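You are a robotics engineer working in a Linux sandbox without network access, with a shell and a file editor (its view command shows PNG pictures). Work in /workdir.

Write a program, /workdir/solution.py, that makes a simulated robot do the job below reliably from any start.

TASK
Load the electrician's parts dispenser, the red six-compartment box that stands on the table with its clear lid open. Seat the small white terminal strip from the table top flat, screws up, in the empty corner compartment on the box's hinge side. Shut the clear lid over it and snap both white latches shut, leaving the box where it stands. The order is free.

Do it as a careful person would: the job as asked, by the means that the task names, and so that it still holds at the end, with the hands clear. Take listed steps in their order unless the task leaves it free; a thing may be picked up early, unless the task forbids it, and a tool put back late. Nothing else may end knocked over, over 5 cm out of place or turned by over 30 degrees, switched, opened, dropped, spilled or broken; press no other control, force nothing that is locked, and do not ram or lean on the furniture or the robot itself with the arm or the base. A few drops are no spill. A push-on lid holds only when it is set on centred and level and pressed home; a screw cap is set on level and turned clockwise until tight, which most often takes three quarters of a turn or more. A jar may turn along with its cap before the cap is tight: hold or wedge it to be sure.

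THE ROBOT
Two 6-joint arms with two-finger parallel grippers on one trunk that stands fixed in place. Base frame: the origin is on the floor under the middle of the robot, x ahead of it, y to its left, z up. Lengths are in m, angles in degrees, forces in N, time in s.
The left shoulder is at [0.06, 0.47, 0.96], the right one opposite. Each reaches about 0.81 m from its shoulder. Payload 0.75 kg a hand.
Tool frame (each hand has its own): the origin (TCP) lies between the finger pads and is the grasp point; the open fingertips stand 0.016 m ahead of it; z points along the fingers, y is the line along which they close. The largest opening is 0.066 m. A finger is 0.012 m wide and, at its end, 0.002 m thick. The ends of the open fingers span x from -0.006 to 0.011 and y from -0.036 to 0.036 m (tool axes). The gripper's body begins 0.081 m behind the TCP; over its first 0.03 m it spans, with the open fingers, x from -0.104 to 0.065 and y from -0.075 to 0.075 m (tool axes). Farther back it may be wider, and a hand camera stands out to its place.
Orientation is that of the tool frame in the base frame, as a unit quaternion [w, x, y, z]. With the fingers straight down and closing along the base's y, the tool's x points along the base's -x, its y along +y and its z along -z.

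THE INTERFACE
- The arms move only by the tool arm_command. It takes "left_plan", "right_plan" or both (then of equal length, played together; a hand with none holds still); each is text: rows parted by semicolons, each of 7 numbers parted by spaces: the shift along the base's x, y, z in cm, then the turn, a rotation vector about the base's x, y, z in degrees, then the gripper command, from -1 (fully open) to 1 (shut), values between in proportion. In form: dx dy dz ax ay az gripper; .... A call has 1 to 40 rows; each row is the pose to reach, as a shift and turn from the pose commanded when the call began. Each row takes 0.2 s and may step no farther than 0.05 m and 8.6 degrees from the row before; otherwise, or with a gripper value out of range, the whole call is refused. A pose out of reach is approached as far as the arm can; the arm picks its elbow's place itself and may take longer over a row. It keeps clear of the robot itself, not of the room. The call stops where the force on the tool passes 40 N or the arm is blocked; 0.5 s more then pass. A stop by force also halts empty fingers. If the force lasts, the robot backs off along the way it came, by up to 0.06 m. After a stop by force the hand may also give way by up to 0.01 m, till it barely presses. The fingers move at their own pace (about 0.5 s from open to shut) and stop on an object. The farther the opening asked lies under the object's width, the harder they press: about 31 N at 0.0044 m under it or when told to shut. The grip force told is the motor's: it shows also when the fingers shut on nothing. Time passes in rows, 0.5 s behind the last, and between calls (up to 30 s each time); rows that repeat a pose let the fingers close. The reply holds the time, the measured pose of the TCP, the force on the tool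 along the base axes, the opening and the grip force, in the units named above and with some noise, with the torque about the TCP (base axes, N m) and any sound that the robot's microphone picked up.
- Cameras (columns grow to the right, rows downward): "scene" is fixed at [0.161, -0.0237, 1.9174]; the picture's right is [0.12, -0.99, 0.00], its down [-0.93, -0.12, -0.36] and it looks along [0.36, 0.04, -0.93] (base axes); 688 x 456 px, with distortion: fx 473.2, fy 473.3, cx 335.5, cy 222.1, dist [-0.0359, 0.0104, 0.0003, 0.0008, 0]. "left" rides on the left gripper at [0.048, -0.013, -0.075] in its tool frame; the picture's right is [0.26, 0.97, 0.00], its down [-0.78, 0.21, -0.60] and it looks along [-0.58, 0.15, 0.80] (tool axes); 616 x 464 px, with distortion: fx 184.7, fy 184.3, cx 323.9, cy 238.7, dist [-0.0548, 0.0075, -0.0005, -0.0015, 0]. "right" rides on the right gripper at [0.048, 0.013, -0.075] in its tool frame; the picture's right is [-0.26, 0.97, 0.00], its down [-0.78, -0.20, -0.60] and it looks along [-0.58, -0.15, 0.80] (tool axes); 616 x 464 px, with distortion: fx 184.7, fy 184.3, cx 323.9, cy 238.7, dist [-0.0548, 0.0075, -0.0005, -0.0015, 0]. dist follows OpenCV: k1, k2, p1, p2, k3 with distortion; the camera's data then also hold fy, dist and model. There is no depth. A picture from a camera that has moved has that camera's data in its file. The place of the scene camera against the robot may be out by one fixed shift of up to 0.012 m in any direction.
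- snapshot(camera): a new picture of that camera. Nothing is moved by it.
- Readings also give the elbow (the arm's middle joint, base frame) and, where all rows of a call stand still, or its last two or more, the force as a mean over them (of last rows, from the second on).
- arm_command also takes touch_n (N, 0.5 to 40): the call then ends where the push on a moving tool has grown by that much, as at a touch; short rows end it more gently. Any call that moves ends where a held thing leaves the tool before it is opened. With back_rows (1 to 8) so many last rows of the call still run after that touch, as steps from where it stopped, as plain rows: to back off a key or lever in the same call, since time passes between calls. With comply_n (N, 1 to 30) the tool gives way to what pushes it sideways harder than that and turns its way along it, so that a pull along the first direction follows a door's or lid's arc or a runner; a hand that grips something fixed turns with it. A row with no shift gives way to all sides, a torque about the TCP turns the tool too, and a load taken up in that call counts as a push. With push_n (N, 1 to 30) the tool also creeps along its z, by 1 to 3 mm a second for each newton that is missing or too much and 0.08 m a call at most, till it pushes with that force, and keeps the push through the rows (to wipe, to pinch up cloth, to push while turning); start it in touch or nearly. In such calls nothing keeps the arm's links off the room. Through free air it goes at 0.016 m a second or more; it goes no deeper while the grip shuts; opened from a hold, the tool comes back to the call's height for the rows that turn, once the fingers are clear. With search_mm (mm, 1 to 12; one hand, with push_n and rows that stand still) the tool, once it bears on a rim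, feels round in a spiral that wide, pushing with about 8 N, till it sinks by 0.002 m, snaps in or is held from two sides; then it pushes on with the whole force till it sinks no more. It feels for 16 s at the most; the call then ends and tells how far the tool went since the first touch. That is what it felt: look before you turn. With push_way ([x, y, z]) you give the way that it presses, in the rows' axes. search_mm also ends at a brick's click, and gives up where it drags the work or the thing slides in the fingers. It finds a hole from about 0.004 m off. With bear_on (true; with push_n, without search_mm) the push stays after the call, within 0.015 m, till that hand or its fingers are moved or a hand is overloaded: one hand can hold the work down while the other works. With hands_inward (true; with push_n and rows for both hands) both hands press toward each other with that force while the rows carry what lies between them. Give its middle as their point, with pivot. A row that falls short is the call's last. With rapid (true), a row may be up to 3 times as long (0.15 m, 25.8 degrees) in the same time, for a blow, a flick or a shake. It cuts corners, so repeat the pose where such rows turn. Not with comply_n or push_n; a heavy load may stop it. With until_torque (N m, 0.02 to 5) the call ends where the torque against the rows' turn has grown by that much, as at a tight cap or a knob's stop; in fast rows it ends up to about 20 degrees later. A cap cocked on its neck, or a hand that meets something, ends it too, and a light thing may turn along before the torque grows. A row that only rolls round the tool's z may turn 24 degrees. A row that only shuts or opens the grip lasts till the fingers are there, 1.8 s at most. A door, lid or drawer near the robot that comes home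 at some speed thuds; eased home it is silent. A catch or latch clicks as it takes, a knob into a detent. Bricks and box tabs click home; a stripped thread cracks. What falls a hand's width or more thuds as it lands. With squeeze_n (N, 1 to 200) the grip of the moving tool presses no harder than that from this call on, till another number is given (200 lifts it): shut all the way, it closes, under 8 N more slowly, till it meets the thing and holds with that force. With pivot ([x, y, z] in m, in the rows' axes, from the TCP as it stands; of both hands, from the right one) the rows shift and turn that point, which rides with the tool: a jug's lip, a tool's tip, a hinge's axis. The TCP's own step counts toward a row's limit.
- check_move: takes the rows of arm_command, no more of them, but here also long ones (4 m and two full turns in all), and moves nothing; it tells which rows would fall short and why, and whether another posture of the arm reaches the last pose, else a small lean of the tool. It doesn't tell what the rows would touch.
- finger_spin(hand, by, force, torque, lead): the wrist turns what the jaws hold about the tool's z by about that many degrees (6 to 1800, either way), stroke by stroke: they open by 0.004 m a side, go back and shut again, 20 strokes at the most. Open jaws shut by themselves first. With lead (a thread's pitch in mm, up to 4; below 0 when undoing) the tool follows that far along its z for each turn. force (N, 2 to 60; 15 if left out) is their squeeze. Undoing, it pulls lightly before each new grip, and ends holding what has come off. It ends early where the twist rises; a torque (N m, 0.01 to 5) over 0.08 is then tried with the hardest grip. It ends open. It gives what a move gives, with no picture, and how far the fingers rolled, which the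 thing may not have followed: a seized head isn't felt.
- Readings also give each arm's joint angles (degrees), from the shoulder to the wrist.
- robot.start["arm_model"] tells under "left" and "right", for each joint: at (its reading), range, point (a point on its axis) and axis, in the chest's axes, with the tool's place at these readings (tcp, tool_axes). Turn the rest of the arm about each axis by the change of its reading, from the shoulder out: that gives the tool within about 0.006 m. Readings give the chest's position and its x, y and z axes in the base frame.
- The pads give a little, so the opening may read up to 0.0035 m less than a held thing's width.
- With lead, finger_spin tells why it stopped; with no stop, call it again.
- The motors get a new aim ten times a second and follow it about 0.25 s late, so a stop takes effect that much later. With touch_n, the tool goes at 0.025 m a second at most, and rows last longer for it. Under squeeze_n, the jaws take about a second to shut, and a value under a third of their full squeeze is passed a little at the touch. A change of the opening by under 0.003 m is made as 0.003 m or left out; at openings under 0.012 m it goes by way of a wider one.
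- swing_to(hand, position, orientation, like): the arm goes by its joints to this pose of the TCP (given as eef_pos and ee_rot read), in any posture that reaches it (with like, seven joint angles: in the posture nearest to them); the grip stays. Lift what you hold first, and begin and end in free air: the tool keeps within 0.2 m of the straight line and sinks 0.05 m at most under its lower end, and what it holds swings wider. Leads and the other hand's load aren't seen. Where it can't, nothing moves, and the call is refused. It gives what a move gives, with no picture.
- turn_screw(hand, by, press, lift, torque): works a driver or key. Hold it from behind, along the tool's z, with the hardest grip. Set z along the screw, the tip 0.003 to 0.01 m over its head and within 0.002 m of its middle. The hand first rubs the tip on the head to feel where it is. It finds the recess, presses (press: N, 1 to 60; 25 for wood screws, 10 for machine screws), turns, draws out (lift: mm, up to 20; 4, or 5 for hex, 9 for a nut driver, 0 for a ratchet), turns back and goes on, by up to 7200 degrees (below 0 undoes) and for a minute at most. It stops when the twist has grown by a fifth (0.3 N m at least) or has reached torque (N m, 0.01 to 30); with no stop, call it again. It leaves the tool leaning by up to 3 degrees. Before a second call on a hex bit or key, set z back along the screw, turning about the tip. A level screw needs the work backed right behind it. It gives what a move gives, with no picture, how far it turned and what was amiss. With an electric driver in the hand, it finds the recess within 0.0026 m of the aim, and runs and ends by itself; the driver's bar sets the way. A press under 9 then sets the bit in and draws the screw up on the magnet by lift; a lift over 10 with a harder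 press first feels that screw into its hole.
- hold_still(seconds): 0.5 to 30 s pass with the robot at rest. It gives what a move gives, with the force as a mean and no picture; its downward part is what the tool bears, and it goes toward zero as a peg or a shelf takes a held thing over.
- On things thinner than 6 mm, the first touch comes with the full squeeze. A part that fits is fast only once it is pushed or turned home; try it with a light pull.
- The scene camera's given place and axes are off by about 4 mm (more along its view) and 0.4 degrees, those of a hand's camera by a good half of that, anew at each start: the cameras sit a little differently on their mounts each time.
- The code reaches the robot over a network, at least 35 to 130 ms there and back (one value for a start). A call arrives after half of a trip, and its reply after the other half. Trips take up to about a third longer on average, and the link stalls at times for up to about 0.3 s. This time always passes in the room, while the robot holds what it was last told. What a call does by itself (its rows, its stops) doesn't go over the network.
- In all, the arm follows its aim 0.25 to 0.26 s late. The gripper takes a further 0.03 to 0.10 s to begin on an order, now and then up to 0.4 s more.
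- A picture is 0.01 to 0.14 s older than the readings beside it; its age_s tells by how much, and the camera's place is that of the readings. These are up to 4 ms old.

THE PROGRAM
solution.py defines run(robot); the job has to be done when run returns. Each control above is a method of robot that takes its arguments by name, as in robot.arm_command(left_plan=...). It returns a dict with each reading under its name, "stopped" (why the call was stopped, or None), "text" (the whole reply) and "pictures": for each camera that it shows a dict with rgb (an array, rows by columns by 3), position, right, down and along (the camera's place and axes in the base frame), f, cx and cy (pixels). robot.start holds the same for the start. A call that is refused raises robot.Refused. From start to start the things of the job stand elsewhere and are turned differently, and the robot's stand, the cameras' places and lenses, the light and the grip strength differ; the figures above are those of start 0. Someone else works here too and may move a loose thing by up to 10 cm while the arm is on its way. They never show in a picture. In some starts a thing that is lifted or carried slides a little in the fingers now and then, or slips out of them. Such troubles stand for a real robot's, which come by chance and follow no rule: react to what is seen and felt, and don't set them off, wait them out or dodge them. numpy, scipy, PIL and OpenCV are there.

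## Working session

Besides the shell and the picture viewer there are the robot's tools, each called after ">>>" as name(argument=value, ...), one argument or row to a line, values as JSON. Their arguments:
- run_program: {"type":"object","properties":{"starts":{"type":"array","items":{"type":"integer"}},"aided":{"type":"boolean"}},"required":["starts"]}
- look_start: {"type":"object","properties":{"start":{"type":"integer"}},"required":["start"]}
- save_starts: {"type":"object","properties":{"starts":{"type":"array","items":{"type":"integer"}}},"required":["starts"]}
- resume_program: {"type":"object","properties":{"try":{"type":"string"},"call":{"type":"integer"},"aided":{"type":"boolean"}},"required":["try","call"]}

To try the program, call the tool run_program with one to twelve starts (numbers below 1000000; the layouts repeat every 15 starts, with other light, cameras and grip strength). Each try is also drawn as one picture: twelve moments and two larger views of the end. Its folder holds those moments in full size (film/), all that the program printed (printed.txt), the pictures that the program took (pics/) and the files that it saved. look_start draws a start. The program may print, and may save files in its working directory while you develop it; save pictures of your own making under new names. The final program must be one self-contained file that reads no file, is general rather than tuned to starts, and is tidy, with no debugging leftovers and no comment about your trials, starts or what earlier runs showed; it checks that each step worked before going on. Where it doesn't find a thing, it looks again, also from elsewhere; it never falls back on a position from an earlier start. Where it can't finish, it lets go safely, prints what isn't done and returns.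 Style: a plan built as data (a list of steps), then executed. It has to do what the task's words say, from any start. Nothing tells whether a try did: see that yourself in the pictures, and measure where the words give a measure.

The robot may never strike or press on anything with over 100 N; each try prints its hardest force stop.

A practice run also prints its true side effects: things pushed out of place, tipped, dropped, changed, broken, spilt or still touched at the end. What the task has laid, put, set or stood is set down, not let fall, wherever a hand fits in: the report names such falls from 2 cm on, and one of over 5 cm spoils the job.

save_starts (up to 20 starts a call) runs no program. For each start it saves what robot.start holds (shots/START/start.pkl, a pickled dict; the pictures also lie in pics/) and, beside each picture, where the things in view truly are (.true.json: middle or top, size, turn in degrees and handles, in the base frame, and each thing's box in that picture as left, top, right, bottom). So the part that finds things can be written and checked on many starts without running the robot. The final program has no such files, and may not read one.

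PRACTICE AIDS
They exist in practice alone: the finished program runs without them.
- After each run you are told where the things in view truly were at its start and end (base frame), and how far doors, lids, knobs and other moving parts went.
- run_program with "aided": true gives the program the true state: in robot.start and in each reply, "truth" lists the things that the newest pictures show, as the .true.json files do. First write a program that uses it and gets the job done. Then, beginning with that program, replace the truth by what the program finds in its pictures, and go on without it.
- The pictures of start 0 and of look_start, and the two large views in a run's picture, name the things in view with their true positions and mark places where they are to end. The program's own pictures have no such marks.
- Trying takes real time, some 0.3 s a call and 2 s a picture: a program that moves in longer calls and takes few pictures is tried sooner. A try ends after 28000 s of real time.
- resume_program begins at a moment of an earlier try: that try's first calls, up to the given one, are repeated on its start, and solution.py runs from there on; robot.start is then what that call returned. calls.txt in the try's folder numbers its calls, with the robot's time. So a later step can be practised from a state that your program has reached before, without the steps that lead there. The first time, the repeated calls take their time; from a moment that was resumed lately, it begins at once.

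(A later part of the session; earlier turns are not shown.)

```bash
cd /workdir; cp dev/final_036.py solution.py; cat src/p3_arm.py; cat dev/sum.py; cat dev/lt.sh; cat dev/wrap.py
```

```text
# ---------------------------------------------------------------- the arms

UPPER_ARM, FOREARM, HAND, ELBOW_OFFSET = .3059, .3, .1997, 11.31
JOINT_RANGE = np.array([[-170, -100, 2, -174.5, 6, -174.5], [170, 68, 160, 174.5, 125, 174.5]])
SPARE_A_DEGREE = .0015
FOLDED, LOOKOUT = [-15, 85, 0, 110], [10, 55, 0, 90, 170]
STIFFNESS = np.array([4, 4, 4, 1, 1.5, 1])  # N m a degree
DEAD_BAND = np.array([.05, .12, .12, .1, .12, .2])


class Arm:
    """An arm with its gripper and camera. Its soft joints are aimed ahead of their goals."""

    def __init__(self, robot, side):
        self.robot, self.side = robot, side
        self.mirror = np.array([-1, 1, 1, -1, 1, -1]) if side == 'left' else np.ones(6)
        self.shoulder = np.array([.06, -.47 * self.mirror[0], .96])
        self.heard = ''
        self.read(robot.start)
        self.home, self.opening = self.pose, FULL_OPENING
        self.aim, self.load, self.trim = self.joints(self.pose), np.zeros(6), np.zeros((2, 6))
        self.camera = self.pose.inverse() @ View(robot.start['pictures'][side]).camera

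    def read(self, reply):
        rotation = Rotation.from_quat(np.roll(reply[self.side + '_ee_rot'], -1))
        self.pose = Pose(reply[self.side + '_eef_pos'], rotation.as_matrix())
        self.width = reply[self.side + '_gripper_width']
        self.heard += str(reply.get('heard') or '')

    def check(self, reply):
        self.read(reply)
        if reply['stopped']:
            self.relax()
            raise Stopped(f'the {self.side} arm was stopped: {reply["stopped"]}')

    def place(self, joints):
        """The tool pose at these joint angles."""
        base, shoulder, elbow, roll, bend, spin = joints * self.mirror
        upper = about('z', base) @ about('y', shoulder + ELBOW_OFFSET)
        fore = about('z', base) @ about('y', shoulder + elbow)
        R = fore @ about('z', roll) @ about('y', bend) @ about('z', spin)
        return Pose(self.shoulder + UPPER_ARM * upper[:, 2] + FOREARM * fore[:, 2] + HAND * R[:, 2], R)

    def joints(self, pose):
        """The joint angles for a tool pose, with the elbow up."""
        wrist = pose @ (-HAND * UP) - self.shoulder
        base, slope, span = heading(wrist), angle_between(wrist, UP), norm(wrist)
        upper = slope - corner(UPPER_ARM, span, FOREARM)
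        fore = slope + corner(FOREARM, span, UPPER_ARM)
        R = (about('z', base) @ about('y', fore)).T @ pose.R
        return self.mirror * [base, upper - ELBOW_OFFSET, fore - upper + ELBOW_OFFSET,
                              heading(R[:, 2]), angle_between(R[:, 2], UP), heading([-R[2, 0], R[2, 1]])]

    def slack(self, pose):
        """How much farther the arm could stretch."""
        return UPPER_ARM + FOREARM - .001 - norm(pose @ (-HAND * UP) - self.shoulder)

    def spare(self, poses):
        """The reach that is left over as the arm goes through poses; below 0 if it cannot."""
        slack = min(map(self.slack, poses))
        if slack < -.005:
            return slack
        joints = np.array([self.joints(pose) for pose in poses])
        if (abs(np.diff(joints, axis=0)) > 120).any():
            return -1.
        return min(slack, SPARE_A_DEGREE * np.minimum(joints - JOINT_RANGE[0], JOINT_RANGE[1] - joints).min())

    def lead(self, joints, way):
        """How far each joint's aim has to lie from its goal, for sag and for friction."""
        radius = norm((self.place(joints).p - self.shoulder)[:2])
        sag = np.array([0, -.3 - 1.85 * radius, -.55, 0, 0, 0])
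        friction = np.array([.18, .35 + 1.3 * radius, .45, .17, .3, .3])
        return sag + way * friction + (1 - way) / 2 * self.trim[0] + (1 + way) / 2 * self.trim[1]

    def pressing(self, joints, force):
        """The further change of aim that makes the tool press down with a force."""
        heights = np.array([self.place(joints + change).p[2] for change in .01 * np.eye(6)])
        return -force * (heights - self.place(joints).p[2]) / np.radians(.01) / STIFFNESS

    def follow(self, path, opening=None, step=.02, press=0, rest=0, free=True):
        """Go through poses. With free, nothing is touched, so what is missed trims the lead."""
        poses = route([self.pose, *path], step)
        if self.spare(poses) < -.005:
            raise Trouble('a pose is out of reach')
        self.opening = self.opening if opening is None else opening
        aim, passed, way = self.aim - self.load, self.joints(self.pose), np.zeros(6)
        self.load, rows = self.pressing(passed, press), [self.place(self.aim)]
        for goal in map(self.joints, poses[1:]):
            moves = abs(goal - passed) > DEAD_BAND
            way, passed = np.where(moves, np.sign(goal - passed), way), np.where(moves, goal, passed)
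            aim = np.clip(np.where(way != 0, goal + self.lead(goal, way), aim), *JOINT_RANGE)
            rows += rows[-1].steps_to(self.place(aim + self.load), step + .012, 8)
        self.play(rows + rows[-1:] * rest)
        if free and self.slack(self.pose) > .012:
            miss = .6 * np.clip(goal - self.joints(self.pose), -.6, .6)
            self.trim = np.clip(self.trim + miss * [way < 0, way > 0], -1, 1)

    def play(self, rows):
        """Send rows of poses; the first is the pose that is commanded now."""
        grip = 1 - 2 * self.opening / FULL_OPENING
        for first in range(0, len(rows) - 1, 40):
            start, *part = rows[first:first + 41]
            changes = (start.change_to(row) * [100, 100, 100, 1, 1, 1] for row in part)
            plan = ';'.join(' '.join(f'{value:.3f}' for value in (*change, grip)) for change in changes)
            reply = self.robot.arm_command(**{self.side + '_plan': plan})
            self.aim = self.joints(part[-1])
            self.check(reply)

    def grip(self, opening):
        self.opening = opening
        self.play([self.place(self.aim)] * 5)

    def aim_at(self, joints):
        """Command a posture outright, whatever was commanded before; the robot's reply."""
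        aim = joints + self.lead(joints, np.zeros(6))
        pose = self.place(aim)
        reply = self.robot.swing_to(hand=self.side, position=pose.p.tolist(), like=np.insert(aim, 2, 0).tolist(),
                                    orientation=np.roll(Rotation.from_matrix(pose.R).as_quat(), 1).tolist())
        self.aim, self.load = aim, np.zeros(6)
        return reply

    def swing(self, joints):
        self.check(self.aim_at(joints))

    def relax(self):
        """Stay in place and press on nothing."""
        self.read(self.aim_at(self.joints(self.pose)))

    def folded(self, pose):
        joints = self.joints(pose)
        return np.array([joints[0], *FOLDED, joints[5]])

    def travel(self, pose):
        """Go to a far pose by way of the folded posture, high and near the robot."""
        if self.spare([pose]) < 0:
            raise Trouble('a pose is out of reach')
        for joints in (self.folded(self.pose), self.folded(pose), self.joints(pose)):
            if abs(joints - self.joints(self.pose)).max() > 5:
                self.swing(joints)

    def go(self, pose, opening=None):
        """Go to a pose in free air, straight if it is near."""
        if abs(self.joints(pose) - self.joints(self.pose)).max() > 30:
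            self.travel(pose)
        self.follow([pose], opening)

    def ease(self, pose, free=False):
        """Go slowly to a pose over the work, setting off anew where the move is stopped."""
        for _ in range(6):
            with suppress(Stopped):
                return self.follow([pose], step=.008, free=free)
        raise Trouble(f'the {self.side} arm is stopped again and again')

    def park(self, back=0.):
        """Take the hand out of the way, first backing it out along its fingers."""
        if norm(self.pose.p - self.home.p) > .03:
            for pose in (self.pose.backed(back), self.pose.backed(back / 2)):
                if back and self.spare([pose]) > 0:
                    self.ease(pose)
                    break
            self.travel(self.home)

    def lower(self, poses, lag):
        """Go down through poses till something makes the hand lag this far behind."""
        for pose in poses:
            if pose.p[2] < self.pose.p[2]:
                with suppress(Stopped):
                    self.follow([pose], free=False)
            if self.pose.p[2] - pose.p[2] > lag:
                return

    def look(self):
        view = View(self.robot.snapshot(camera=self.side)['pictures'][self.side])
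        view.camera = self.pose @ self.camera
        return view

    def calibrate(self):
        """Measure how the camera sits, turning the hand till the open fingers show against something light."""
        for bend, spin in ((0, 0), (30, 0), (15, 70), (15, -70), (50, 0), (30, 140), (30, -140)):
            if bend:
                self.swing(self.folded(self.home) * [1, 1, 1, 1, 1, 0] + [0, 0, 0, 0, -bend, spin])
            change = measure_mount(self.look(), self.pose)
            if change is not None:
                self.camera = self.camera.shifted(change)
                return
        raise Trouble(f'the {self.side} camera does not show the fingers clearly')


import sys,glob,re
# sum.py run : a short account of each try
for d in sorted(glob.glob(f'/workdir/runs/{int(sys.argv[1]):03d}_start*'),key=lambda s:int(s.split('start')[1])):
    L=open(d+'/trace.txt').read().split('\n'); box=[(l,re.search(r'box \[(.*?)\]',l)) for l in L if '| box' in l]
    P=[[float(x) for x in m.group(1).split()] for l,m in box]
    def at(key):
        i=[k for k,(l,m) in enumerate(box) if key in l]
        return P[i[0]-1] if i else P[-1]
    df=lambda a,b:[round((y-x)*1e3) for x,y in zip(a[:2],b[:2])]
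    ev=[l.split()[0]+':'+l.split()[1].split('>')[0]+':'+w for l in L for w in ('thud','click') if re.match(r'\d',l) and w in l]
    print(d.split('/')[-1],P and ('seat',df(P[0],at('shut_lid')),'lid',df(at('shut_lid'),at('snap_latch')),'latch',df(at('snap_latch'),P[-1]),re.sub(r' +',' ',box[-1][0].split('] ang')[-1])),*ev)
    for k,l in enumerate(L):
        if l.startswith('>>>>'): print('     ',[x for x in L[:k] if re.match(r'\d',x)][-1].split()[0],l[5:])
#!/bin/bash
# lt.sh run_start pattern: compact trace of the latch steps
grep -v "match_body" /workdir/runs/$1/trace.txt | awk -v p="$2" '$0~p{f=1} f' | sed 's/ strip .*//; s/[a-z_>]*>\([a-z_]*>[a-z_]*\) /\1 /; s/ (left hand): the force.*measured one//' | awk '/^ +miss/{sub(/ q .*/,""); gsub(/ +/," "); printf "%s", $0; next} {gsub(/ +/," "); printf "\n%s", $0}' | cut -c1-215


# ======== development wrapper
import pickle, time, traceback, sys
np.set_printoptions(precision=4, suppress=True, linewidth=200)
LOG = []; TRUTH = {}; JOB = []
_TRACE = open('trace.txt', 'w'); _print = print
def _log(*a): _print(*a, file=_TRACE, flush=True)
def print(*a): _log('>>>>', *a); _print(*a)
def _where():
    return '>'.join([f.name for f in traceback.extract_stack() if f.filename == __file__ and f.name not in ('run', 'call', '_where', 'w', '<lambda>', '<genexpr>', 'play', '<module>', 'attempt')][-4:])
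def _truth():
    T = TRUTH; out = ''
    try:
        l, r, lid = (T['wiring compartment box ' + n] for n in ('left latch', 'right latch', 'lid'))
        Y = unit(np.array(l['pivot']) - r['pivot']); m = (np.array(l['pivot']) + r['pivot']) / 2; d = np.array(lid['pivot']) - m
        X = unit(d - Y * (d @ Y)); R = np.c_[X, Y, np.cross(X, Y)] @ about('y', 7.9); B = Pose(m + R @ [.0695, 0, .018], R)
        out += f" | box {B.p.round(3)} {turn_of(R).round(1)} ang {lid['now']},{l['now']},{r['now']}"
        s = T['terminal strip']; out += f" strip {np.array(s['centre'])} inbox {((B.inverse() @ s['centre']) * 1000).round()} y{s['yaw']} t{s['tilt']}"
    except KeyError: pass
    return out
class Proxy:
    def __init__(s, robot): s.r = robot; s.start = robot.start; s.n = 0; s.last = ''; s.note(robot.start)
    def note(s, rep):
        for x in rep.get('truth') or []: TRUTH[x['name']] = x
    def __getattr__(s, name):
        f = getattr(s.r, name)
        if not callable(f) or name == 'Refused': return f
        def call(**kw):
            rep = f(**kw); s.n += 1; s.note(rep); d = dict(rep); d['kw'] = kw; d['n'] = s.n
            if JOB: d['job'] = {k: (v.p, v.R) for k, v in vars(JOB[0]).items() if isinstance(v, Pose)}; d['cams'] = {a.side: ((a.pose @ a.camera).p, (a.pose @ a.camera).R) for a in (JOB[0].left, JOB[0].right)}
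            LOG.append((_where(), d))
            if name != 'snapshot':
                h = kw.get('hand') or [k for k in kw if k.endswith('_plan')][0][:-5]; t = _truth()
                _log(s.n, _where(), h[0], rep['time_s'], np.array(rep[h + '_eef_pos']), 'w', rep[h + '_gripper_width'], rep[h + '_gripper_force'], 'Fz', rep[h + '_contact_force'][2], rep['stopped'] or '', rep.get('heard') or '', t if t != s.last else ''); s.last = t
            return rep
        return call
def _p(x): return (x.p, x.R) if isinstance(x, Pose) else x if isinstance(x, (int, float, range)) or (isinstance(x, tuple) and isinstance(x[0], int)) else None
def _spy(name, show):
    f = globals()[name]
    def w(*a, **k):
        t = time.process_time(); r = f(*a, **k); LOG and LOG[-1][1].setdefault('calls', []).append((name, [_p(x) for x in a[1:]], _p(r))); _log('     ', name, str(show(r, *a)).replace('array', '').replace(' ', ''), '%.1fs' % (time.process_time() - t)); return r
    globals()[name] = w
def _d(a, b): return None if b is None else ((a.change_to(b) * [1e3, 1e3, 1e3, 1, 1, 1]).round(1))
_spy('track_box', lambda r, v, g: r and (_d(g, r), np.array(refine_box(v, r, (2,))[1:]), turn_of(r.R).round(1)))
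_spy('track_strip', lambda r, v, g, *a: r and (_d(g, r), refine_strip(v, brass(v), r)[1].sum(), 'inbox', ((JOB[0].box.inverse() @ r @ STRIP_MIDDLE) * 1000).round(1)))
_spy('match_body', lambda r, v, g, roll: (roll, round(r[0], 2), _d(g, r[1])))
_spy('measure_mount', lambda r, *a: None if r is None else (r * 1000).round(1))
_spy('seatings', lambda r, *a: [(x[0], round(x[1], 1)) for x in r])
_spy('staging_move', lambda r, *a: r and (r[0].arm.side, r[0].side, round(angle_between(r[0].tool.R[:, 2], -UP)), r[0].tool.p, r[1][-1].p, round(heading(r[1][-1].R[:, 0]))))
_spy('contents', lambda r, *a: round(r, 1))
_follow = Arm.follow
def w(s, path, *a, **k):
    _follow(s, path, *a, **k); _log('         miss', _d(path[-1], s.pose), 'q', s.joints(s.pose).round())
Arm.follow = w
_init = Job.__init__
def w(s, robot): _init(s, robot); JOB.append(s)
Job.__init__ = w
_run = run
def run(robot):
    try: _run(Proxy(robot))
    except Exception: print(traceback.format_exc()[-700:])
    finally: pickle.dump(LOG, open('log.pkl', 'wb'))
```

```bash
cd /workdir; cat src/p1_head.py; ls runs/037_start211 runs/036_start211; cat runs/036_start211/printed.txt
```

```text
"""Load the parts dispenser: seat the terminal strip, shut the lid and snap both latches.

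The scene camera tells roughly where things are. Every contact is then aimed with a hand
camera, from the posture in which it is made, because the arms' readings are only approximate.
Lengths are in m, angles in degrees, forces in N.
"""
import itertools
from collections import namedtuple
from contextlib import suppress

import cv2
import numpy as np
from scipy.ndimage import gaussian_filter, map_coordinates
from scipy.optimize import least_squares
from scipy.spatial.transform import Rotation

# The box. Origin in the middle of the rim, x toward the hinge, z up.
BOX_X, BOX_Y, BOX_HEIGHT = .07, .1, .04
WALL, DIVIDER, DIVIDER_Y = .0027, .0013, .0326
CELL_X, CELL_Y, FLOOR = .0343, .0656, -.038
HINGE, LID_LENGTH = np.array([.071, 0, .0015]), .145
LATCH_X, LATCH_Y, LATCH_Z, LATCH_LENGTH = -.0705, .062, -.018, .027

# The strip. Origin in the middle of its screw heads, x along it, z up.
STRIP_LENGTH, STRIP_WIDTH, STRIP_HEIGHT = .06, .018, .015
PITCH = .01
SCREWS = PITCH * np.array([[i - 2.5, j - .5, 0] for i in range(6) for j in range(2)])

# The gripper, in the tool frame.
FULL_OPENING = .066
TIP = np.array([.0024, 0, .016])
TIP_CORNER = np.array([-.0022, 0, .016])

UP = np.array([0., 0., 1.])


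class Trouble(Exception):
    """A step did not work; it may be tried again."""


class Stopped(Trouble):
    """The robot ended a move early. Near full stretch the joints' friction alone can bring that about."""


# ---------------------------------------------------------------- geometry

def norm(v):
    return float(np.linalg.norm(v))


def unit(v):
    return np.asarray(v, float) / norm(v)


def turn(vector):
    return Rotation.from_rotvec(np.radians(vector)).as_matrix()


def turn_of(R):
    return np.degrees(Rotation.from_matrix(R).as_rotvec())


def about(axis, angle):
    """Rotation about the x, y or z axis."""
    i, j = {'x': (1, 2), 'y': (2, 0), 'z': (0, 1)}[axis]
    R = np.eye(3)
    R[i, i] = R[j, j] = np.cos(np.radians(angle))
    R[j, i] = np.sin(np.radians(angle))
    R[i, j] = -R[j, i]
    return R


def heading(v):
    return float(np.degrees(np.arctan2(v[1], v[0])))


def wrap(angle):
    return (angle + 180) % 360 - 180


def angle_between(a, b):
    return float(np.degrees(np.arccos(np.clip(unit(a) @ unit(b), -1, 1))))


def corner(a, b, c):
    """The angle of a triangle between its sides a and b."""
    return float(np.degrees(np.arccos(np.clip((a * a + b * b - c * c) / (2 * a * b), -1, 1))))


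def leaning(azimuth, tilt):
    """Tool orientation with the fingertips leaning toward an azimuth and the camera ahead."""
    return about('z', azimuth) @ about('y', -tilt) @ about('x', 180)


class Pose:
    def __init__(self, p=(0, 0, 0), R=np.eye(3)):
        self.p, self.R = np.array(p, float), R

    def __matmul__(self, other):
        if isinstance(other, Pose):
            return Pose(self @ other.p, self.R @ other.R)
        return self.p + np.asarray(other, float) @ self.R.T

    def inverse(self):
        return Pose(-self.p @ self.R, self.R.T)

    def shifted(self, shift):
        return Pose(self.p + shift, self.R)

    def backed(self, distance):
        return self.shifted(-distance * self.R[:, 2])

    def levelled(self):
        return Pose(self.p, about('z', heading(self.R[:, 0])))

    def nudged(self, change):
        return Pose(self.p + change[:3], turn(change[3:]) @ self.R)

    def change_to(self, other):
        return np.r_[other.p - self.p, turn_of(other.R @ self.R.T)]

    def steps_to(self, other, step, turn_step):
        change = self.change_to(other)
        count = int(max(norm(change[:3]) / step, norm(change[3:]) / turn_step)) + 1
        return [self.nudged(change * k / count) for k in range(1, count + 1)]


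def route(corners, step):
    """Poses in short steps along straight ways through some poses."""
    return corners[:1] + [pose for a, b in zip(corners, corners[1:]) for pose in a.steps_to(b, step, 5)]


def tool_at(point, R, part=TIP):
    """The tool pose that brings a part of the gripper to a point."""
    return Pose(point - R @ part, R)


runs/036_start211:
calls.txt
film.png
printed.txt
solution.py

runs/037_start211:
calls.txt
film.png
printed.txt
solution.py
trace.txt
Could not snap the left latch: the latch has not taken.
Could not snap the left latch: the latch has not taken.
Done: the strip is seated, the lid is shut and both latches have clicked.
```

```bash
cd /workdir; python3 dev/sum.py 37; python3 dev/sum.py 35; python3 dev/sum.py 34; ls runs/03[3-5]*/trace.txt | wc -l
```

```text
037_start203 ('seat', [0, 6], 'lid', [-10, 12], 'latch', [20, -8], ' -0.0,0.0,0.0 strip [0.58 0.063 0.893] inbox [ 34. -72. -30.] y-32.0 t3') 110:shut_lid:thud 132:snap_latch:click 157:snap_latch:click
      166 Done: the strip is seated, the lid is shut and both latches have clicked.
037_start210 ('seat', [-1, 3], 'lid', [-4, -3], 'latch', [7, 1], ' -0.0,0.0,0.0 strip [0.622 0.056 0.893] inbox [ 35. -70. -31.] y-40.0 t3') 106:shut_lid:thud 127:snap_latch:click 152:snap_latch:click
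      161 Done: the strip is seated, the lid is shut and both latches have clicked.
037_start211 ('seat', [0, 3], 'lid', [-4, -3], 'latch', [11, -17], ' -0.0,0.0,0.0 strip [0.627 0.086 0.891] inbox [ 33. -70. -31.] y-41.0 t0') 133:shut_lid:thud 154:snap_latch:click 212:snap_latch:click
      49 Could not pick up the strip: the strip has moved.
      185 Could not snap the left latch: the latch has not taken.
      222 Done: the strip is seated, the lid is shut and both latches have clicked.
035_start129 ('seat', [1, 5], 'lid', [-8, -8], 'latch', [1, -5], ' -0.0,0.0,0.0 strip [ 0.567 -0.003 0.893] inbox [ 33. -71. -30.] y-29.0 t2') 112:shut_lid:thud 134:snap_latch:click 157:snap_latch:click
      166 Done: the strip is seated, the lid is shut and both latches have clicked.
035_start131 ('seat', [0, 3], 'lid', [-4, -2], 'latch', [7, -4], ' -0.0,0.0,0.0 strip [0.575 0.052 0.893] inbox [ 34. -71. -30.] y148.0 t3') 109:shut_lid:thud 131:snap_latch:click 155:snap_latch:click
      164 Done: the strip is seated, the lid is shut and both latches have clicked.
035_start134 ('seat', [-1, 4], 'lid', [-3, -3], 'latch', [16, -8], ' -0.0,0.0,0.0 strip [0.581 0.148 0.893] inbox [ 35. -69. -30.] y-39.0 t3') 132:snap_latch:click 156:snap_latch:click
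      165 Done: the strip is seated, the lid is shut and both latches have clicked.
035_start135 ('seat', [-3, 5], 'lid', [-4, -3], 'latch', [5, 2], ' -0.0,0.0,0.0 strip [0.617 0.059 0.893] inbox [ 34. -69. -30.] y-40.0 t3') 160:shut_lid:thud 181:snap_latch:click 205:snap_latch:click
      50 Could not pick up the strip: the strip has moved.
      214 Done: the strip is seated, the lid is shut and both latches have clicked.
035_start137 ('seat', [1, 5], 'lid', [-4, -2], 'latch', [8, -6], ' -0.0,0.0,0.0 strip [ 0.576 -0.001 0.893] inbox [ 34. -73. -30.] y151.0 t3') 127:shut_lid:thud 149:snap_latch:click 173:snap_latch:click
      91 Could not seat the strip: the left arm is stopped again and again.
      182 Done: the strip is seated, the lid is shut and both latches have clicked.
035_start138 ('seat', [1, 4], 'lid', [-4, -2], 'latch', [1, -8], ' -0.0,0.0,0.0 strip [ 0.57 -0.001 0.893] inbox [ 34. -70. -31.] y149.0 t3') 114:shut_lid:thud 135:snap_latch:click 158:snap_latch:click
      167 Done: the strip is seated, the lid is shut and both latches have clicked.
035_start143 ('seat', [-1, 2], 'lid', [-5, -3], 'latch', [16, -6], ' -0.0,0.0,0.0 strip [0.585 0.046 0.893] inbox [ 36. -73. -30.] y-28.0 t2') 105:shut_lid:thud 127:snap_latch:click 152:snap_latch:click
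      161 Done: the strip is seated, the lid is shut and both latches have clicked.
035_start145 ('seat', [0, 7], 'lid', [-4, -3], 'latch', [3, -17], ' -0.0,0.0,0.0 strip [ 0.572 -0.01 0.893] inbox [ 34. -72. -30.] y152.0 t2') 108:shut_lid:thud 130:snap_latch:click 153:snap_latch:click
      162 Done: the strip is seated, the lid is shut and both latches have clicked.
034_start145 ('seat', [0, 0], 'lid', [0, 0], 'latch', [0, 0], ' 91.9,45.5,45.3 strip [ 0.602 -0.081 0.887] inbox [ 70. -154. -35.] y-162.0 t0')
      3 there 7.0 [  43.81   32.63   38.76   -6.57   69.38 -170.2 ] [-20.3, 19.8, -13.3]
      4 null swing 7.8 [  43.92   32.9    38.23   -6.88   69.78 -169.98] [10.9, -10.1, 7.1]
      5 null swing 8.5 [  43.82   32.93   38.63   -6.69   69.26 -170.17] [18.4, -17.2, 13.0]
      6 out 10.0 [  44.01   39.78   26.22   -7.12   75.15 -170.19] [-21.8, 20.6, -15.0]
      7 back 0.02 11.2 [  44.31   34.68   30.84   -7.2    75.74 -169.82] [23.6, -21.6, 13.6]
      7 miss [-0.5  1.8  0.   0.2  0.1 -0. ]
      8 out 13.5 [  44.01   40.49   24.88   -7.07   75.42 -169.78] [-21.3, 19.4, -14.2]
      9 back 0.008 15.1 [  44.39   35.17   30.37   -7.28   76.13 -169.47] [9.0, -7.2, -0.2]
      9 miss [-0.3  0.9 -2.9  0.3  0.5  0.3]
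      10 out 17.4 [  43.97   40.28   25.45   -6.88   75.04 -170.26] [-22.1, 20.7, -13.8]
      11 back 0.008 19.1 [  44.34   34.43   31.69   -7.31   75.83 -169.31] [-0.9, 2.2, -7.9]
      11 miss [-1.5  2.9 -3.4  0.5  0.7  0.4]
      12 out 21.5 [  44.08   39.96   25.37   -7.08   74.97 -170.1 ] [2.3, -3.8, 6.0]
      13 back 0.004 23.6 [  44.43   34.62   31.51   -7.52   74.81 -169.42] [24.1, -23.1, 13.9]
      13 miss [ 0.7  0.2 -1.9  0.  -0.2  0.2]
      14 out 26.0 [  43.92   40.19   25.53   -6.91   75.47 -170.3 ] [-21.5, 21.3, -14.3]
      15 back 0.003 28.8 [  44.32   35.02   30.3    -7.05   75.71 -169.83] [23.5, -22.8, 12.7]
      15 miss [ 0.1  0.3  0.1 -0.1  0.1 -0.1]
      16 out 31.3 [  43.81   39.89   25.45   -7.21   74.99 -169.77] [1.7, -2.6, 7.0]
      17 back 0.002 34.9 [  44.44   35.04   30.58   -7.26   75.88 -169.43] [24.0, -22.1, 13.6]
      17 miss [-0.6  0.3 -2.4  0.2  0.4  0.2]
17
```

```bash
cd /workdir; dev/lt.sh 037_start203 shut_lid | cut -c1-190
```

```text
92 shut_lid>grip l 155.2 [0.441 0.1123 0.9986] w 0.0439 0.1 Fz 4.4 
93 swing>aim_at l 157.1 [0.266 0.3024 1.165 ] w 0.0439 0.0 Fz -6.1 
94 swing>aim_at l 158.7 [0.3253 0.4688 1.1683] w 0.0439 0.0 Fz 8.6 
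95 swing>aim_at l 160.8 [0.6007 0.2992 1.0567] w 0.0439 0.0 Fz -2.6 
 track_box (([-11.3,-21.7,35.7,-4.6,-2.,-4.2]),([239,46]),([-2.3,9.7,-4.5])) 0.6s
97 shut_lid>follow l 162.6 [0.6031 0.2758 1.0728] w 0.0439 0.1 Fz -3.2  miss [ 0.6 1.2 1.1 0.6 -0.2 -0.3]
 track_box (([-0.7,2.5,-1.3,0.3,-0.2,-0.5]),([206,47]),([-2.,9.4,-4.9])) 0.7s
99 shut_lid>follow l 164.5 [0.607 0.2552 1.0633] w 0.0439 0.1 Fz -2.9  miss [-0.7 1.7 1.6 0. -0.2 0.3]
 track_box (([2.9,-0.,-0.1,-0.2,-0.1,0.2]),([193,56]),([-2.2,9.4,-4.8])) 0.6s
101 shut_lid>follow l 166.8 [0.6172 0.2218 1.047 ] w 0.0439 0.0 Fz -1.5  miss [-0.2 -0.9 -0.8 0.1 -0.3 -0.1]
102 shut_lid>follow l 168.3 [0.5945 0.2251 1.0471] w 0.024 0.2 Fz -1.1 | box [0.534 0.128 0.928] [ 1.4 3.7 -0.9] ang 82.4,45.5,45.3 miss [ 0.5 0.3 -2.9 0.1 0.5 -0.3]
 track_box (([1.2,-2.,-2.7,0.9,-2.1,-0.1]),([192,49]),([-1.3,7.3,-4.8])) 0.6s
104 shut_lid>follow l 171.2 [0.5555 0.2247 1.0429] w 0.024 0.1 Fz -0.9 | box [0.533 0.126 0.928] [ 2.3 1.6 -0.9] ang 64.7,45.6,45.3 miss [-0.7 0.8 -2. -0.1 0.6 -0.1]
 track_box (([-0.1,-5.4,-1.4,0.6,-1.9,0.3]),([236,30]),([-0.7,5.4,-4.5])) 0.7s
106 shut_lid>follow l 174.1 [0.5197 0.2197 1.0251] w 0.024 0.0 Fz -2.7 | box [0.532 0.126 0.928] [ 3.2 0.4 -0.9] ang 44.8,45.6,45.3 miss [ 0.7 -0.2 1. -0.1 0.4 -0.2]
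 track_box (([2.7,-3.4,0.4,-0.,-1.4,0.2]),([299,48]),([-0.6,3.9,-4.3])) 0.4s
108 shut_lid>follow l 176.9 [0.4906 0.2169 0.9753] w 0.024 0.2 Fz 5.2 | box [0.532 0.126 0.928] [ 3.7 0.2 -0.9] ang 7.7,45.6,45.4 miss [ 0.7 -0.9 -0.3 -0.1 0.5 0.1]
 track_box None 0.5s
110 shut_lid>follow l 181.7 [0.4903 0.2572 0.966 ] w 0.024 0.0 Fz -5.0 thud | box [0.526 0.141 0.928] [ 3.7 0.2 -1.9] ang -0.0,45.7,45.5 miss [ 0. -0.5 -0. 0.3 0.1 -0.1]
111 shut_lid>follow l 183.3 [0.4711 0.2797 1.0511] w 0.024 0.1 Fz -8.6  miss [ 3.6 -0.4 3.5 0.1 -0.4 0. ]
112 swing>aim_at l 185.6 [0.3244 0.4591 1.1637] w 0.024 0.1 Fz -8.1 
113 swing>aim_at l 188.1 [0.2533 0.2968 1.1703] w 0.024 0.2 Fz -7.4 
114 swing>aim_at l 190.2 [0.4196 0.0973 1.0201] w 0.024 0.1 Fz 5.9 
115 go>follow l 191.5 [0.4202 0.099 1.0046] w 0.0658 0.0 Fz 7.1  miss [-1.1 0.6 -3.6 0.3 0.6 0.1]
 track_box (([-4.7,43.1,-33.,6.3,1.5,2.9]),([268,50]),([5.5,5.7,-1.2])) 0.6s
117 go>follow l 193.5 [0.4198 0.1253 0.9671] w 0.0658 0.1 Fz 5.8  miss [-2.6 0.1 0.5 0. 0.3 -0.5]
 track_box (([4.4,1.1,0.5,0.3,-0.3,0.8]),([227,30]),([5.8,5.4,-0.4])) 0.5s
119 snap_latch>follow l 195.7 [0.4375 0.1129 0.9399] w 0.0658 0.0 Fz 0.2  miss [ 1.7 -0.5 -0. 0. 0.1 -0. ]
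 track_box (([2.,-0.2,1.7,0.2,-0.1,0.4]),([215,48]),([5.9,5.3,0.])) 0.4s
121 snap_latch>follow l 197.5 [0.4459 0.1042 0.922 ] w 0.0658 0.0 Fz 0.8  miss [ 1.3 -0.2 0.1 0. -0.2 0.1]
 track_box (([1.9,-0.4,0.9,0.1,0.1,0.1]),([202,58]),([6.,5.4,0.1])) 0.5s
123 snap_latch>follow l 199.3 [0.4491 0.1 0.9208] w 0.0658 0.2 Fz 4.1 | box [0.528 0.139 0.927] [ 3.2 -0. -1.4] ang -0.0,45.7,45.5 miss [ 0.1 -1. 5. -0.5 -0.2 0.5]
124 pinch_latch>follow l 200.3 [0.4499 0.0996 0.9202] w 0.066 0.5 Fz 6.3 | box [0.529 0.138 0.927] [ 3.2 -0. -1.4] ang -0.0,45.7,45.5 miss [ 0.9 -1.4 4.4 -0.6 -0.5 -0.2]
125 pinch_latch>follow l 201.3 [0.452 0.0994 0.9221] w 0.0583 1.5 Fz 8.1 | box [0.527 0.138 0.927] [ 3.3 -0. -1.9] ang -0.0,45.7,45.5 miss [-0.8 -1.5 5. -0.1 -0.7 -0.3]
126 pinch_latch>follow l 202.9 [0.4535 0.0976 0.9252] w 0.0552 2.6 Fz 10.4 | box [0.528 0.138 0.927] [ 3.2 -0. -1.8] ang -0.0,45.7,40.8 miss [-1.5 -3. 5.8 -0.4 -0.5 -0.3]
127 pinch_latch>follow l 203.9 [0.4546 0.0971 0.9279] w 0.0509 1.6 Fz 11.0 | box [0.528 0.138 0.927] [ 3.2 -0. -1.8] ang -0.0,45.7,29.7 miss [-2.6 -3.3 7. -0.8 -0.4 -0.5]
128 pinch_latch>follow l 205.0 [0.4561 0.0969 0.9294] w 0.0463 1.8 Fz 15.9 | box [0.528 0.138 0.927] [ 3.2 -0.1 -1.8] ang -0.0,45.7,20.0 miss [-3.2 -3.4 7.5 -0.5 -0.4 -0.7]
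129 pinch_latch>follow l 206.0 [0.4569 0.0968 0.9308] w 0.0442 2.3 Fz 17.4 | box [0.528 0.138 0.927] [ 3.2 -0. -1.8] ang -0.0,45.7,14.4 miss [-4. -3.5 8.1 -0.7 -0.4 -0.6]
130 pinch_latch>follow l 207.1 [0.4577 0.0965 0.9331] w 0.0413 4.5 Fz 18.9 | box [0.527 0.138 0.927] [ 3.2 -0. -1.8] ang -0.0,45.7,7.6 miss [-4.3 -3.6 9.1 -0.6 -1. -0.8]
131 pinch_latch>follow l 208.1 [0.4584 0.0961 0.9353] w 0.0408 11.5 Fz 18.5 | box [0.527 0.138 0.927] [ 3.2 -0. -1.8] ang -0.0,45.7,6.0 miss [-4.2 -3.9 10.1 -0.5 -1.2 -1.2]
132 pinch_latch>follow l 209.7 [0.4588 0.0959 0.9378] w 0.0377 12.2 Fz 22.1 click | box [0.527 0.138 0.927] [ 3.3 -0. -1.9] ang -0.0,45.7,-0.0 miss [-4.5 -4. 11.4 -0.8 -0.9 -1.5]
133 pinch_latch>grip l 211.1 [0.4601 0.0966 0.9377] w 0.0408 2.4 Fz 24.3 | box [0.53 0.139 0.927] [ 3.2 0. -1.4] ang -0.0,45.7,0.0
134 pinch_latch>follow l 212.3 [0.4615 0.0953 0.9377] w 0.0396 0.1 Fz 8.2 | box [0.531 0.139 0.927] [ 3.3 -0. -1.4] ang -0.0,45.7,0.0 miss [ 1.4 -1.3 0. -0.3 0.3 0.8]
135 pinch_latch>follow l 213.7 [0.4617 0.0986 0.9409] w 0.0497 0.1 Fz -4.0 | box [0.535 0.14 0.927] [3.3 0. 0. ] ang -0.0,45.8,0.0 miss [ 0.6 1. -2.3 0.2 0.3 0.3]
136 ease>follow l 215.6 [0.4588 0.115 0.9808] w 0.0497 0.0 Fz -8.3  miss [-0.3 -0.4 -1.7 0.3 0.4 0. ]
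 track_box (([1.,-4.2,4.3,-0.6,0.6,0.5]),([220,36]),([5.3,6.,0.6])) 0.6s
138 swing>aim_at l 218.0 [0.2759 0.3129 1.1676] w 0.0497 0.0 Fz 7.4 
139 swing>aim_at l 219.0 [0.2979 0.3508 1.1675] w 0.0497 0.0 Fz 8.7 
140 swing>aim_at l 221.1 [0.433 0.2404 0.997 ] w 0.0497 0.0 Fz 5.7 
141 go>follow l 222.4 [0.4343 0.2421 0.9861] w 0.0655 0.0 Fz -0.7  miss [ 1.9 0.3 0.2 -0.1 -0.4 0.3]
 track_box (([-0.3,-4.6,-7.9,-1.4,0.,0.4]),([244,38]),([3.9,6.,0.9])) 0.4s
143 snap_latch>follow l 224.7 [0.4405 0.2256 0.9522] w 0.0655 0.1 Fz 7.4  miss [ 0.1 -0.9 2.5 -0. 0.4 0.3]
 track_box (([3.4,-0.3,0.6,0.,0.1,-0.]),([229,35]),([3.9,6.1,0.9])) 0.3s
145 snap_latch>follow l 226.4 [0.4497 0.2167 0.9315] w 0.0655 0.0 Fz 2.1  miss [-0.6 -0.8 0.1 -0.3 -0.1 0.3]
 track_box (([2.2,-1.,1.4,-0.1,-0.,0.1]),([215,28]),([3.8,6.1,1.])) 0.5s
147 snap_latch>follow l 228.3 [0.4565 0.2121 0.9286] w 0.0658 0.4 Fz 4.8 | box [0.54 0.136 0.927] [2.8 1. 0. ] ang -0.0,45.8,0.0 miss [ 1.8 -1.2 3. -0.2 -0.6 -0.4]
148 pinch_latch>follow l 229.3 [0.4559 0.2125 0.928 ] w 0.066 1.5 Fz 13.4 | box [0.54 0.136 0.927] [2.8 0.2 0. ] ang -0.0,45.8,0.0 miss [ 1.2 -0.8 2.4 0.1 -0.7 -0.4]
149 pinch_latch>follow l 230.3 [0.459 0.2112 0.9303] w 0.0586 0.9 Fz 8.6 | box [0.54 0.136 0.927] [1.8 1.9 0.5] ang -0.0,45.8,0.0 miss [ 0.5 -2.1 3.4 -0.3 0. -0.1]
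150 pinch_latch>follow l 231.4 [0.4617 0.2107 0.9333] w 0.054 2.0 Fz 9.2 | box [0.541 0.136 0.927] [1.8 1.9 0.5] ang -0.0,42.8,0.0 miss [ 0.9 -2.4 4.1 -0.6 -0.6 -0.2]
151 pinch_latch>follow l 232.5 [0.4626 0.2103 0.9353] w 0.0506 2.0 Fz 11.1 | box [0.54 0.135 0.927] [2.8 0.3 0.5] ang -0.0,33.1,0.0 miss [-0.4 -2.8 4.6 0. -0.9 -0.3]
152 pinch_latch>follow l 233.5 [0.4636 0.2098 0.9367] w 0.0463 1.8 Fz 14.1 | box [0.54 0.135 0.927] [2.8 0.2 0.9] ang -0.0,22.8,0.0 miss [-1.5 -3.2 5.1 -0.5 -0.8 -0.3]
153 pinch_latch>follow l 234.5 [0.4651 0.2099 0.9379] w 0.0439 2.6 Fz 16.0 | box [0.54 0.135 0.927] [2.8 0.2 0.9] ang -0.0,17.5,0.0 miss [-1.6 -3.1 5.5 -0.1 -1. -0.8]
154 pinch_latch>follow l 235.6 [0.4662 0.2096 0.9407] w 0.0408 2.9 Fz 19.3 | box [0.54 0.135 0.927] [2.8 0.2 0.9] ang -0.0,7.8,0.0 miss [-1.6 -3.3 7. -0.7 -1. -0.4]
155 pinch_latch>follow l 236.6 [0.468 0.2106 0.9431] w 0.0396 7.9 Fz 20.0 | box [0.54 0.137 0.926] [1.4 1.7 0.9] ang -0.0,6.7,0.0 miss [-0.5 -2.3 8.2 -0.3 -1.4 -0.7]
156 pinch_latch>follow l 238.2 [0.4689 0.2108 0.9455] w 0.0389 16.0 Fz 21.9 | box [0.541 0.137 0.927] [1.4 2.5 1.4] ang -0.0,5.3,0.0 miss [-0.3 -2. 9.4 -0.8 -1.4 -0.5]
157 pinch_latch>follow l 239.7 [0.47 0.2109 0.9475] w 0.036 14.4 Fz 24.4 click | box [0.54 0.137 0.926] [0.9 3.1 0.9] ang -0.0,-0.0,0.0 miss [ 0.1 -1.8 10.3 -0.7 -1.3 -0.6]
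158 pinch_latch>grip l 241.2 [0.4694 0.2089 0.947 ] w 0.0389 1.9 Fz 27.4 | box [0.542 0.135 0.926] [2.3 0.4 0.9] ang -0.0,0.0,0.0
159 pinch_latch>follow l 242.2 [0.4717 0.2094 0.947 ] w 0.0382 0.0 Fz 7.5 | box [0.543 0.136 0.926] [0.9 2.3 0.9] ang -0.0,0.0,0.0 miss [ 2.3 0.5 0. -0.1 0.4 0.7]
160 pinch_latch>follow l 243.6 [0.4728 0.2115 0.9532] w 0.0502 0.0 Fz -5.6 | box [0.546 0.133 0.927] [3.2 0.5 0.5] ang -0.0,0.0,0.0 miss [ 1.2 -0.3 0.7 0. 0. 0. ]
161 ease>follow l 245.4 [0.4729 0.23 0.9927] w 0.0502 0.0 Fz -9.1  miss [ 0.9 0.1 -1.6 0. -0.2 -0.1]
 track_box (([3.4,-9.4,6.1,-0.3,0.4,-0.5]),([200,22]),([3.6,6.4,0.4])) 0.5s
163 ease>follow l 248.6 [0.4717 0.2596 1.0569] w 0.0502 0.1 Fz -8.3  miss [ 0.2 1. 0.3 -0.1 -0. 0.2]
164 swing>aim_at l 250.0 [0.3141 0.3892 1.1674] w 0.0502 0.1 Fz 7.4 
165 swing>aim_at l 251.5 [0.2316 0.2756 1.1693] w 0.0502 0.1 Fz -10.5 
166 swing>aim_at l 252.8 [0.2761 0.2216 1.2006] w 0.0502 0.0 Fz -15.3 
> Done: the
```

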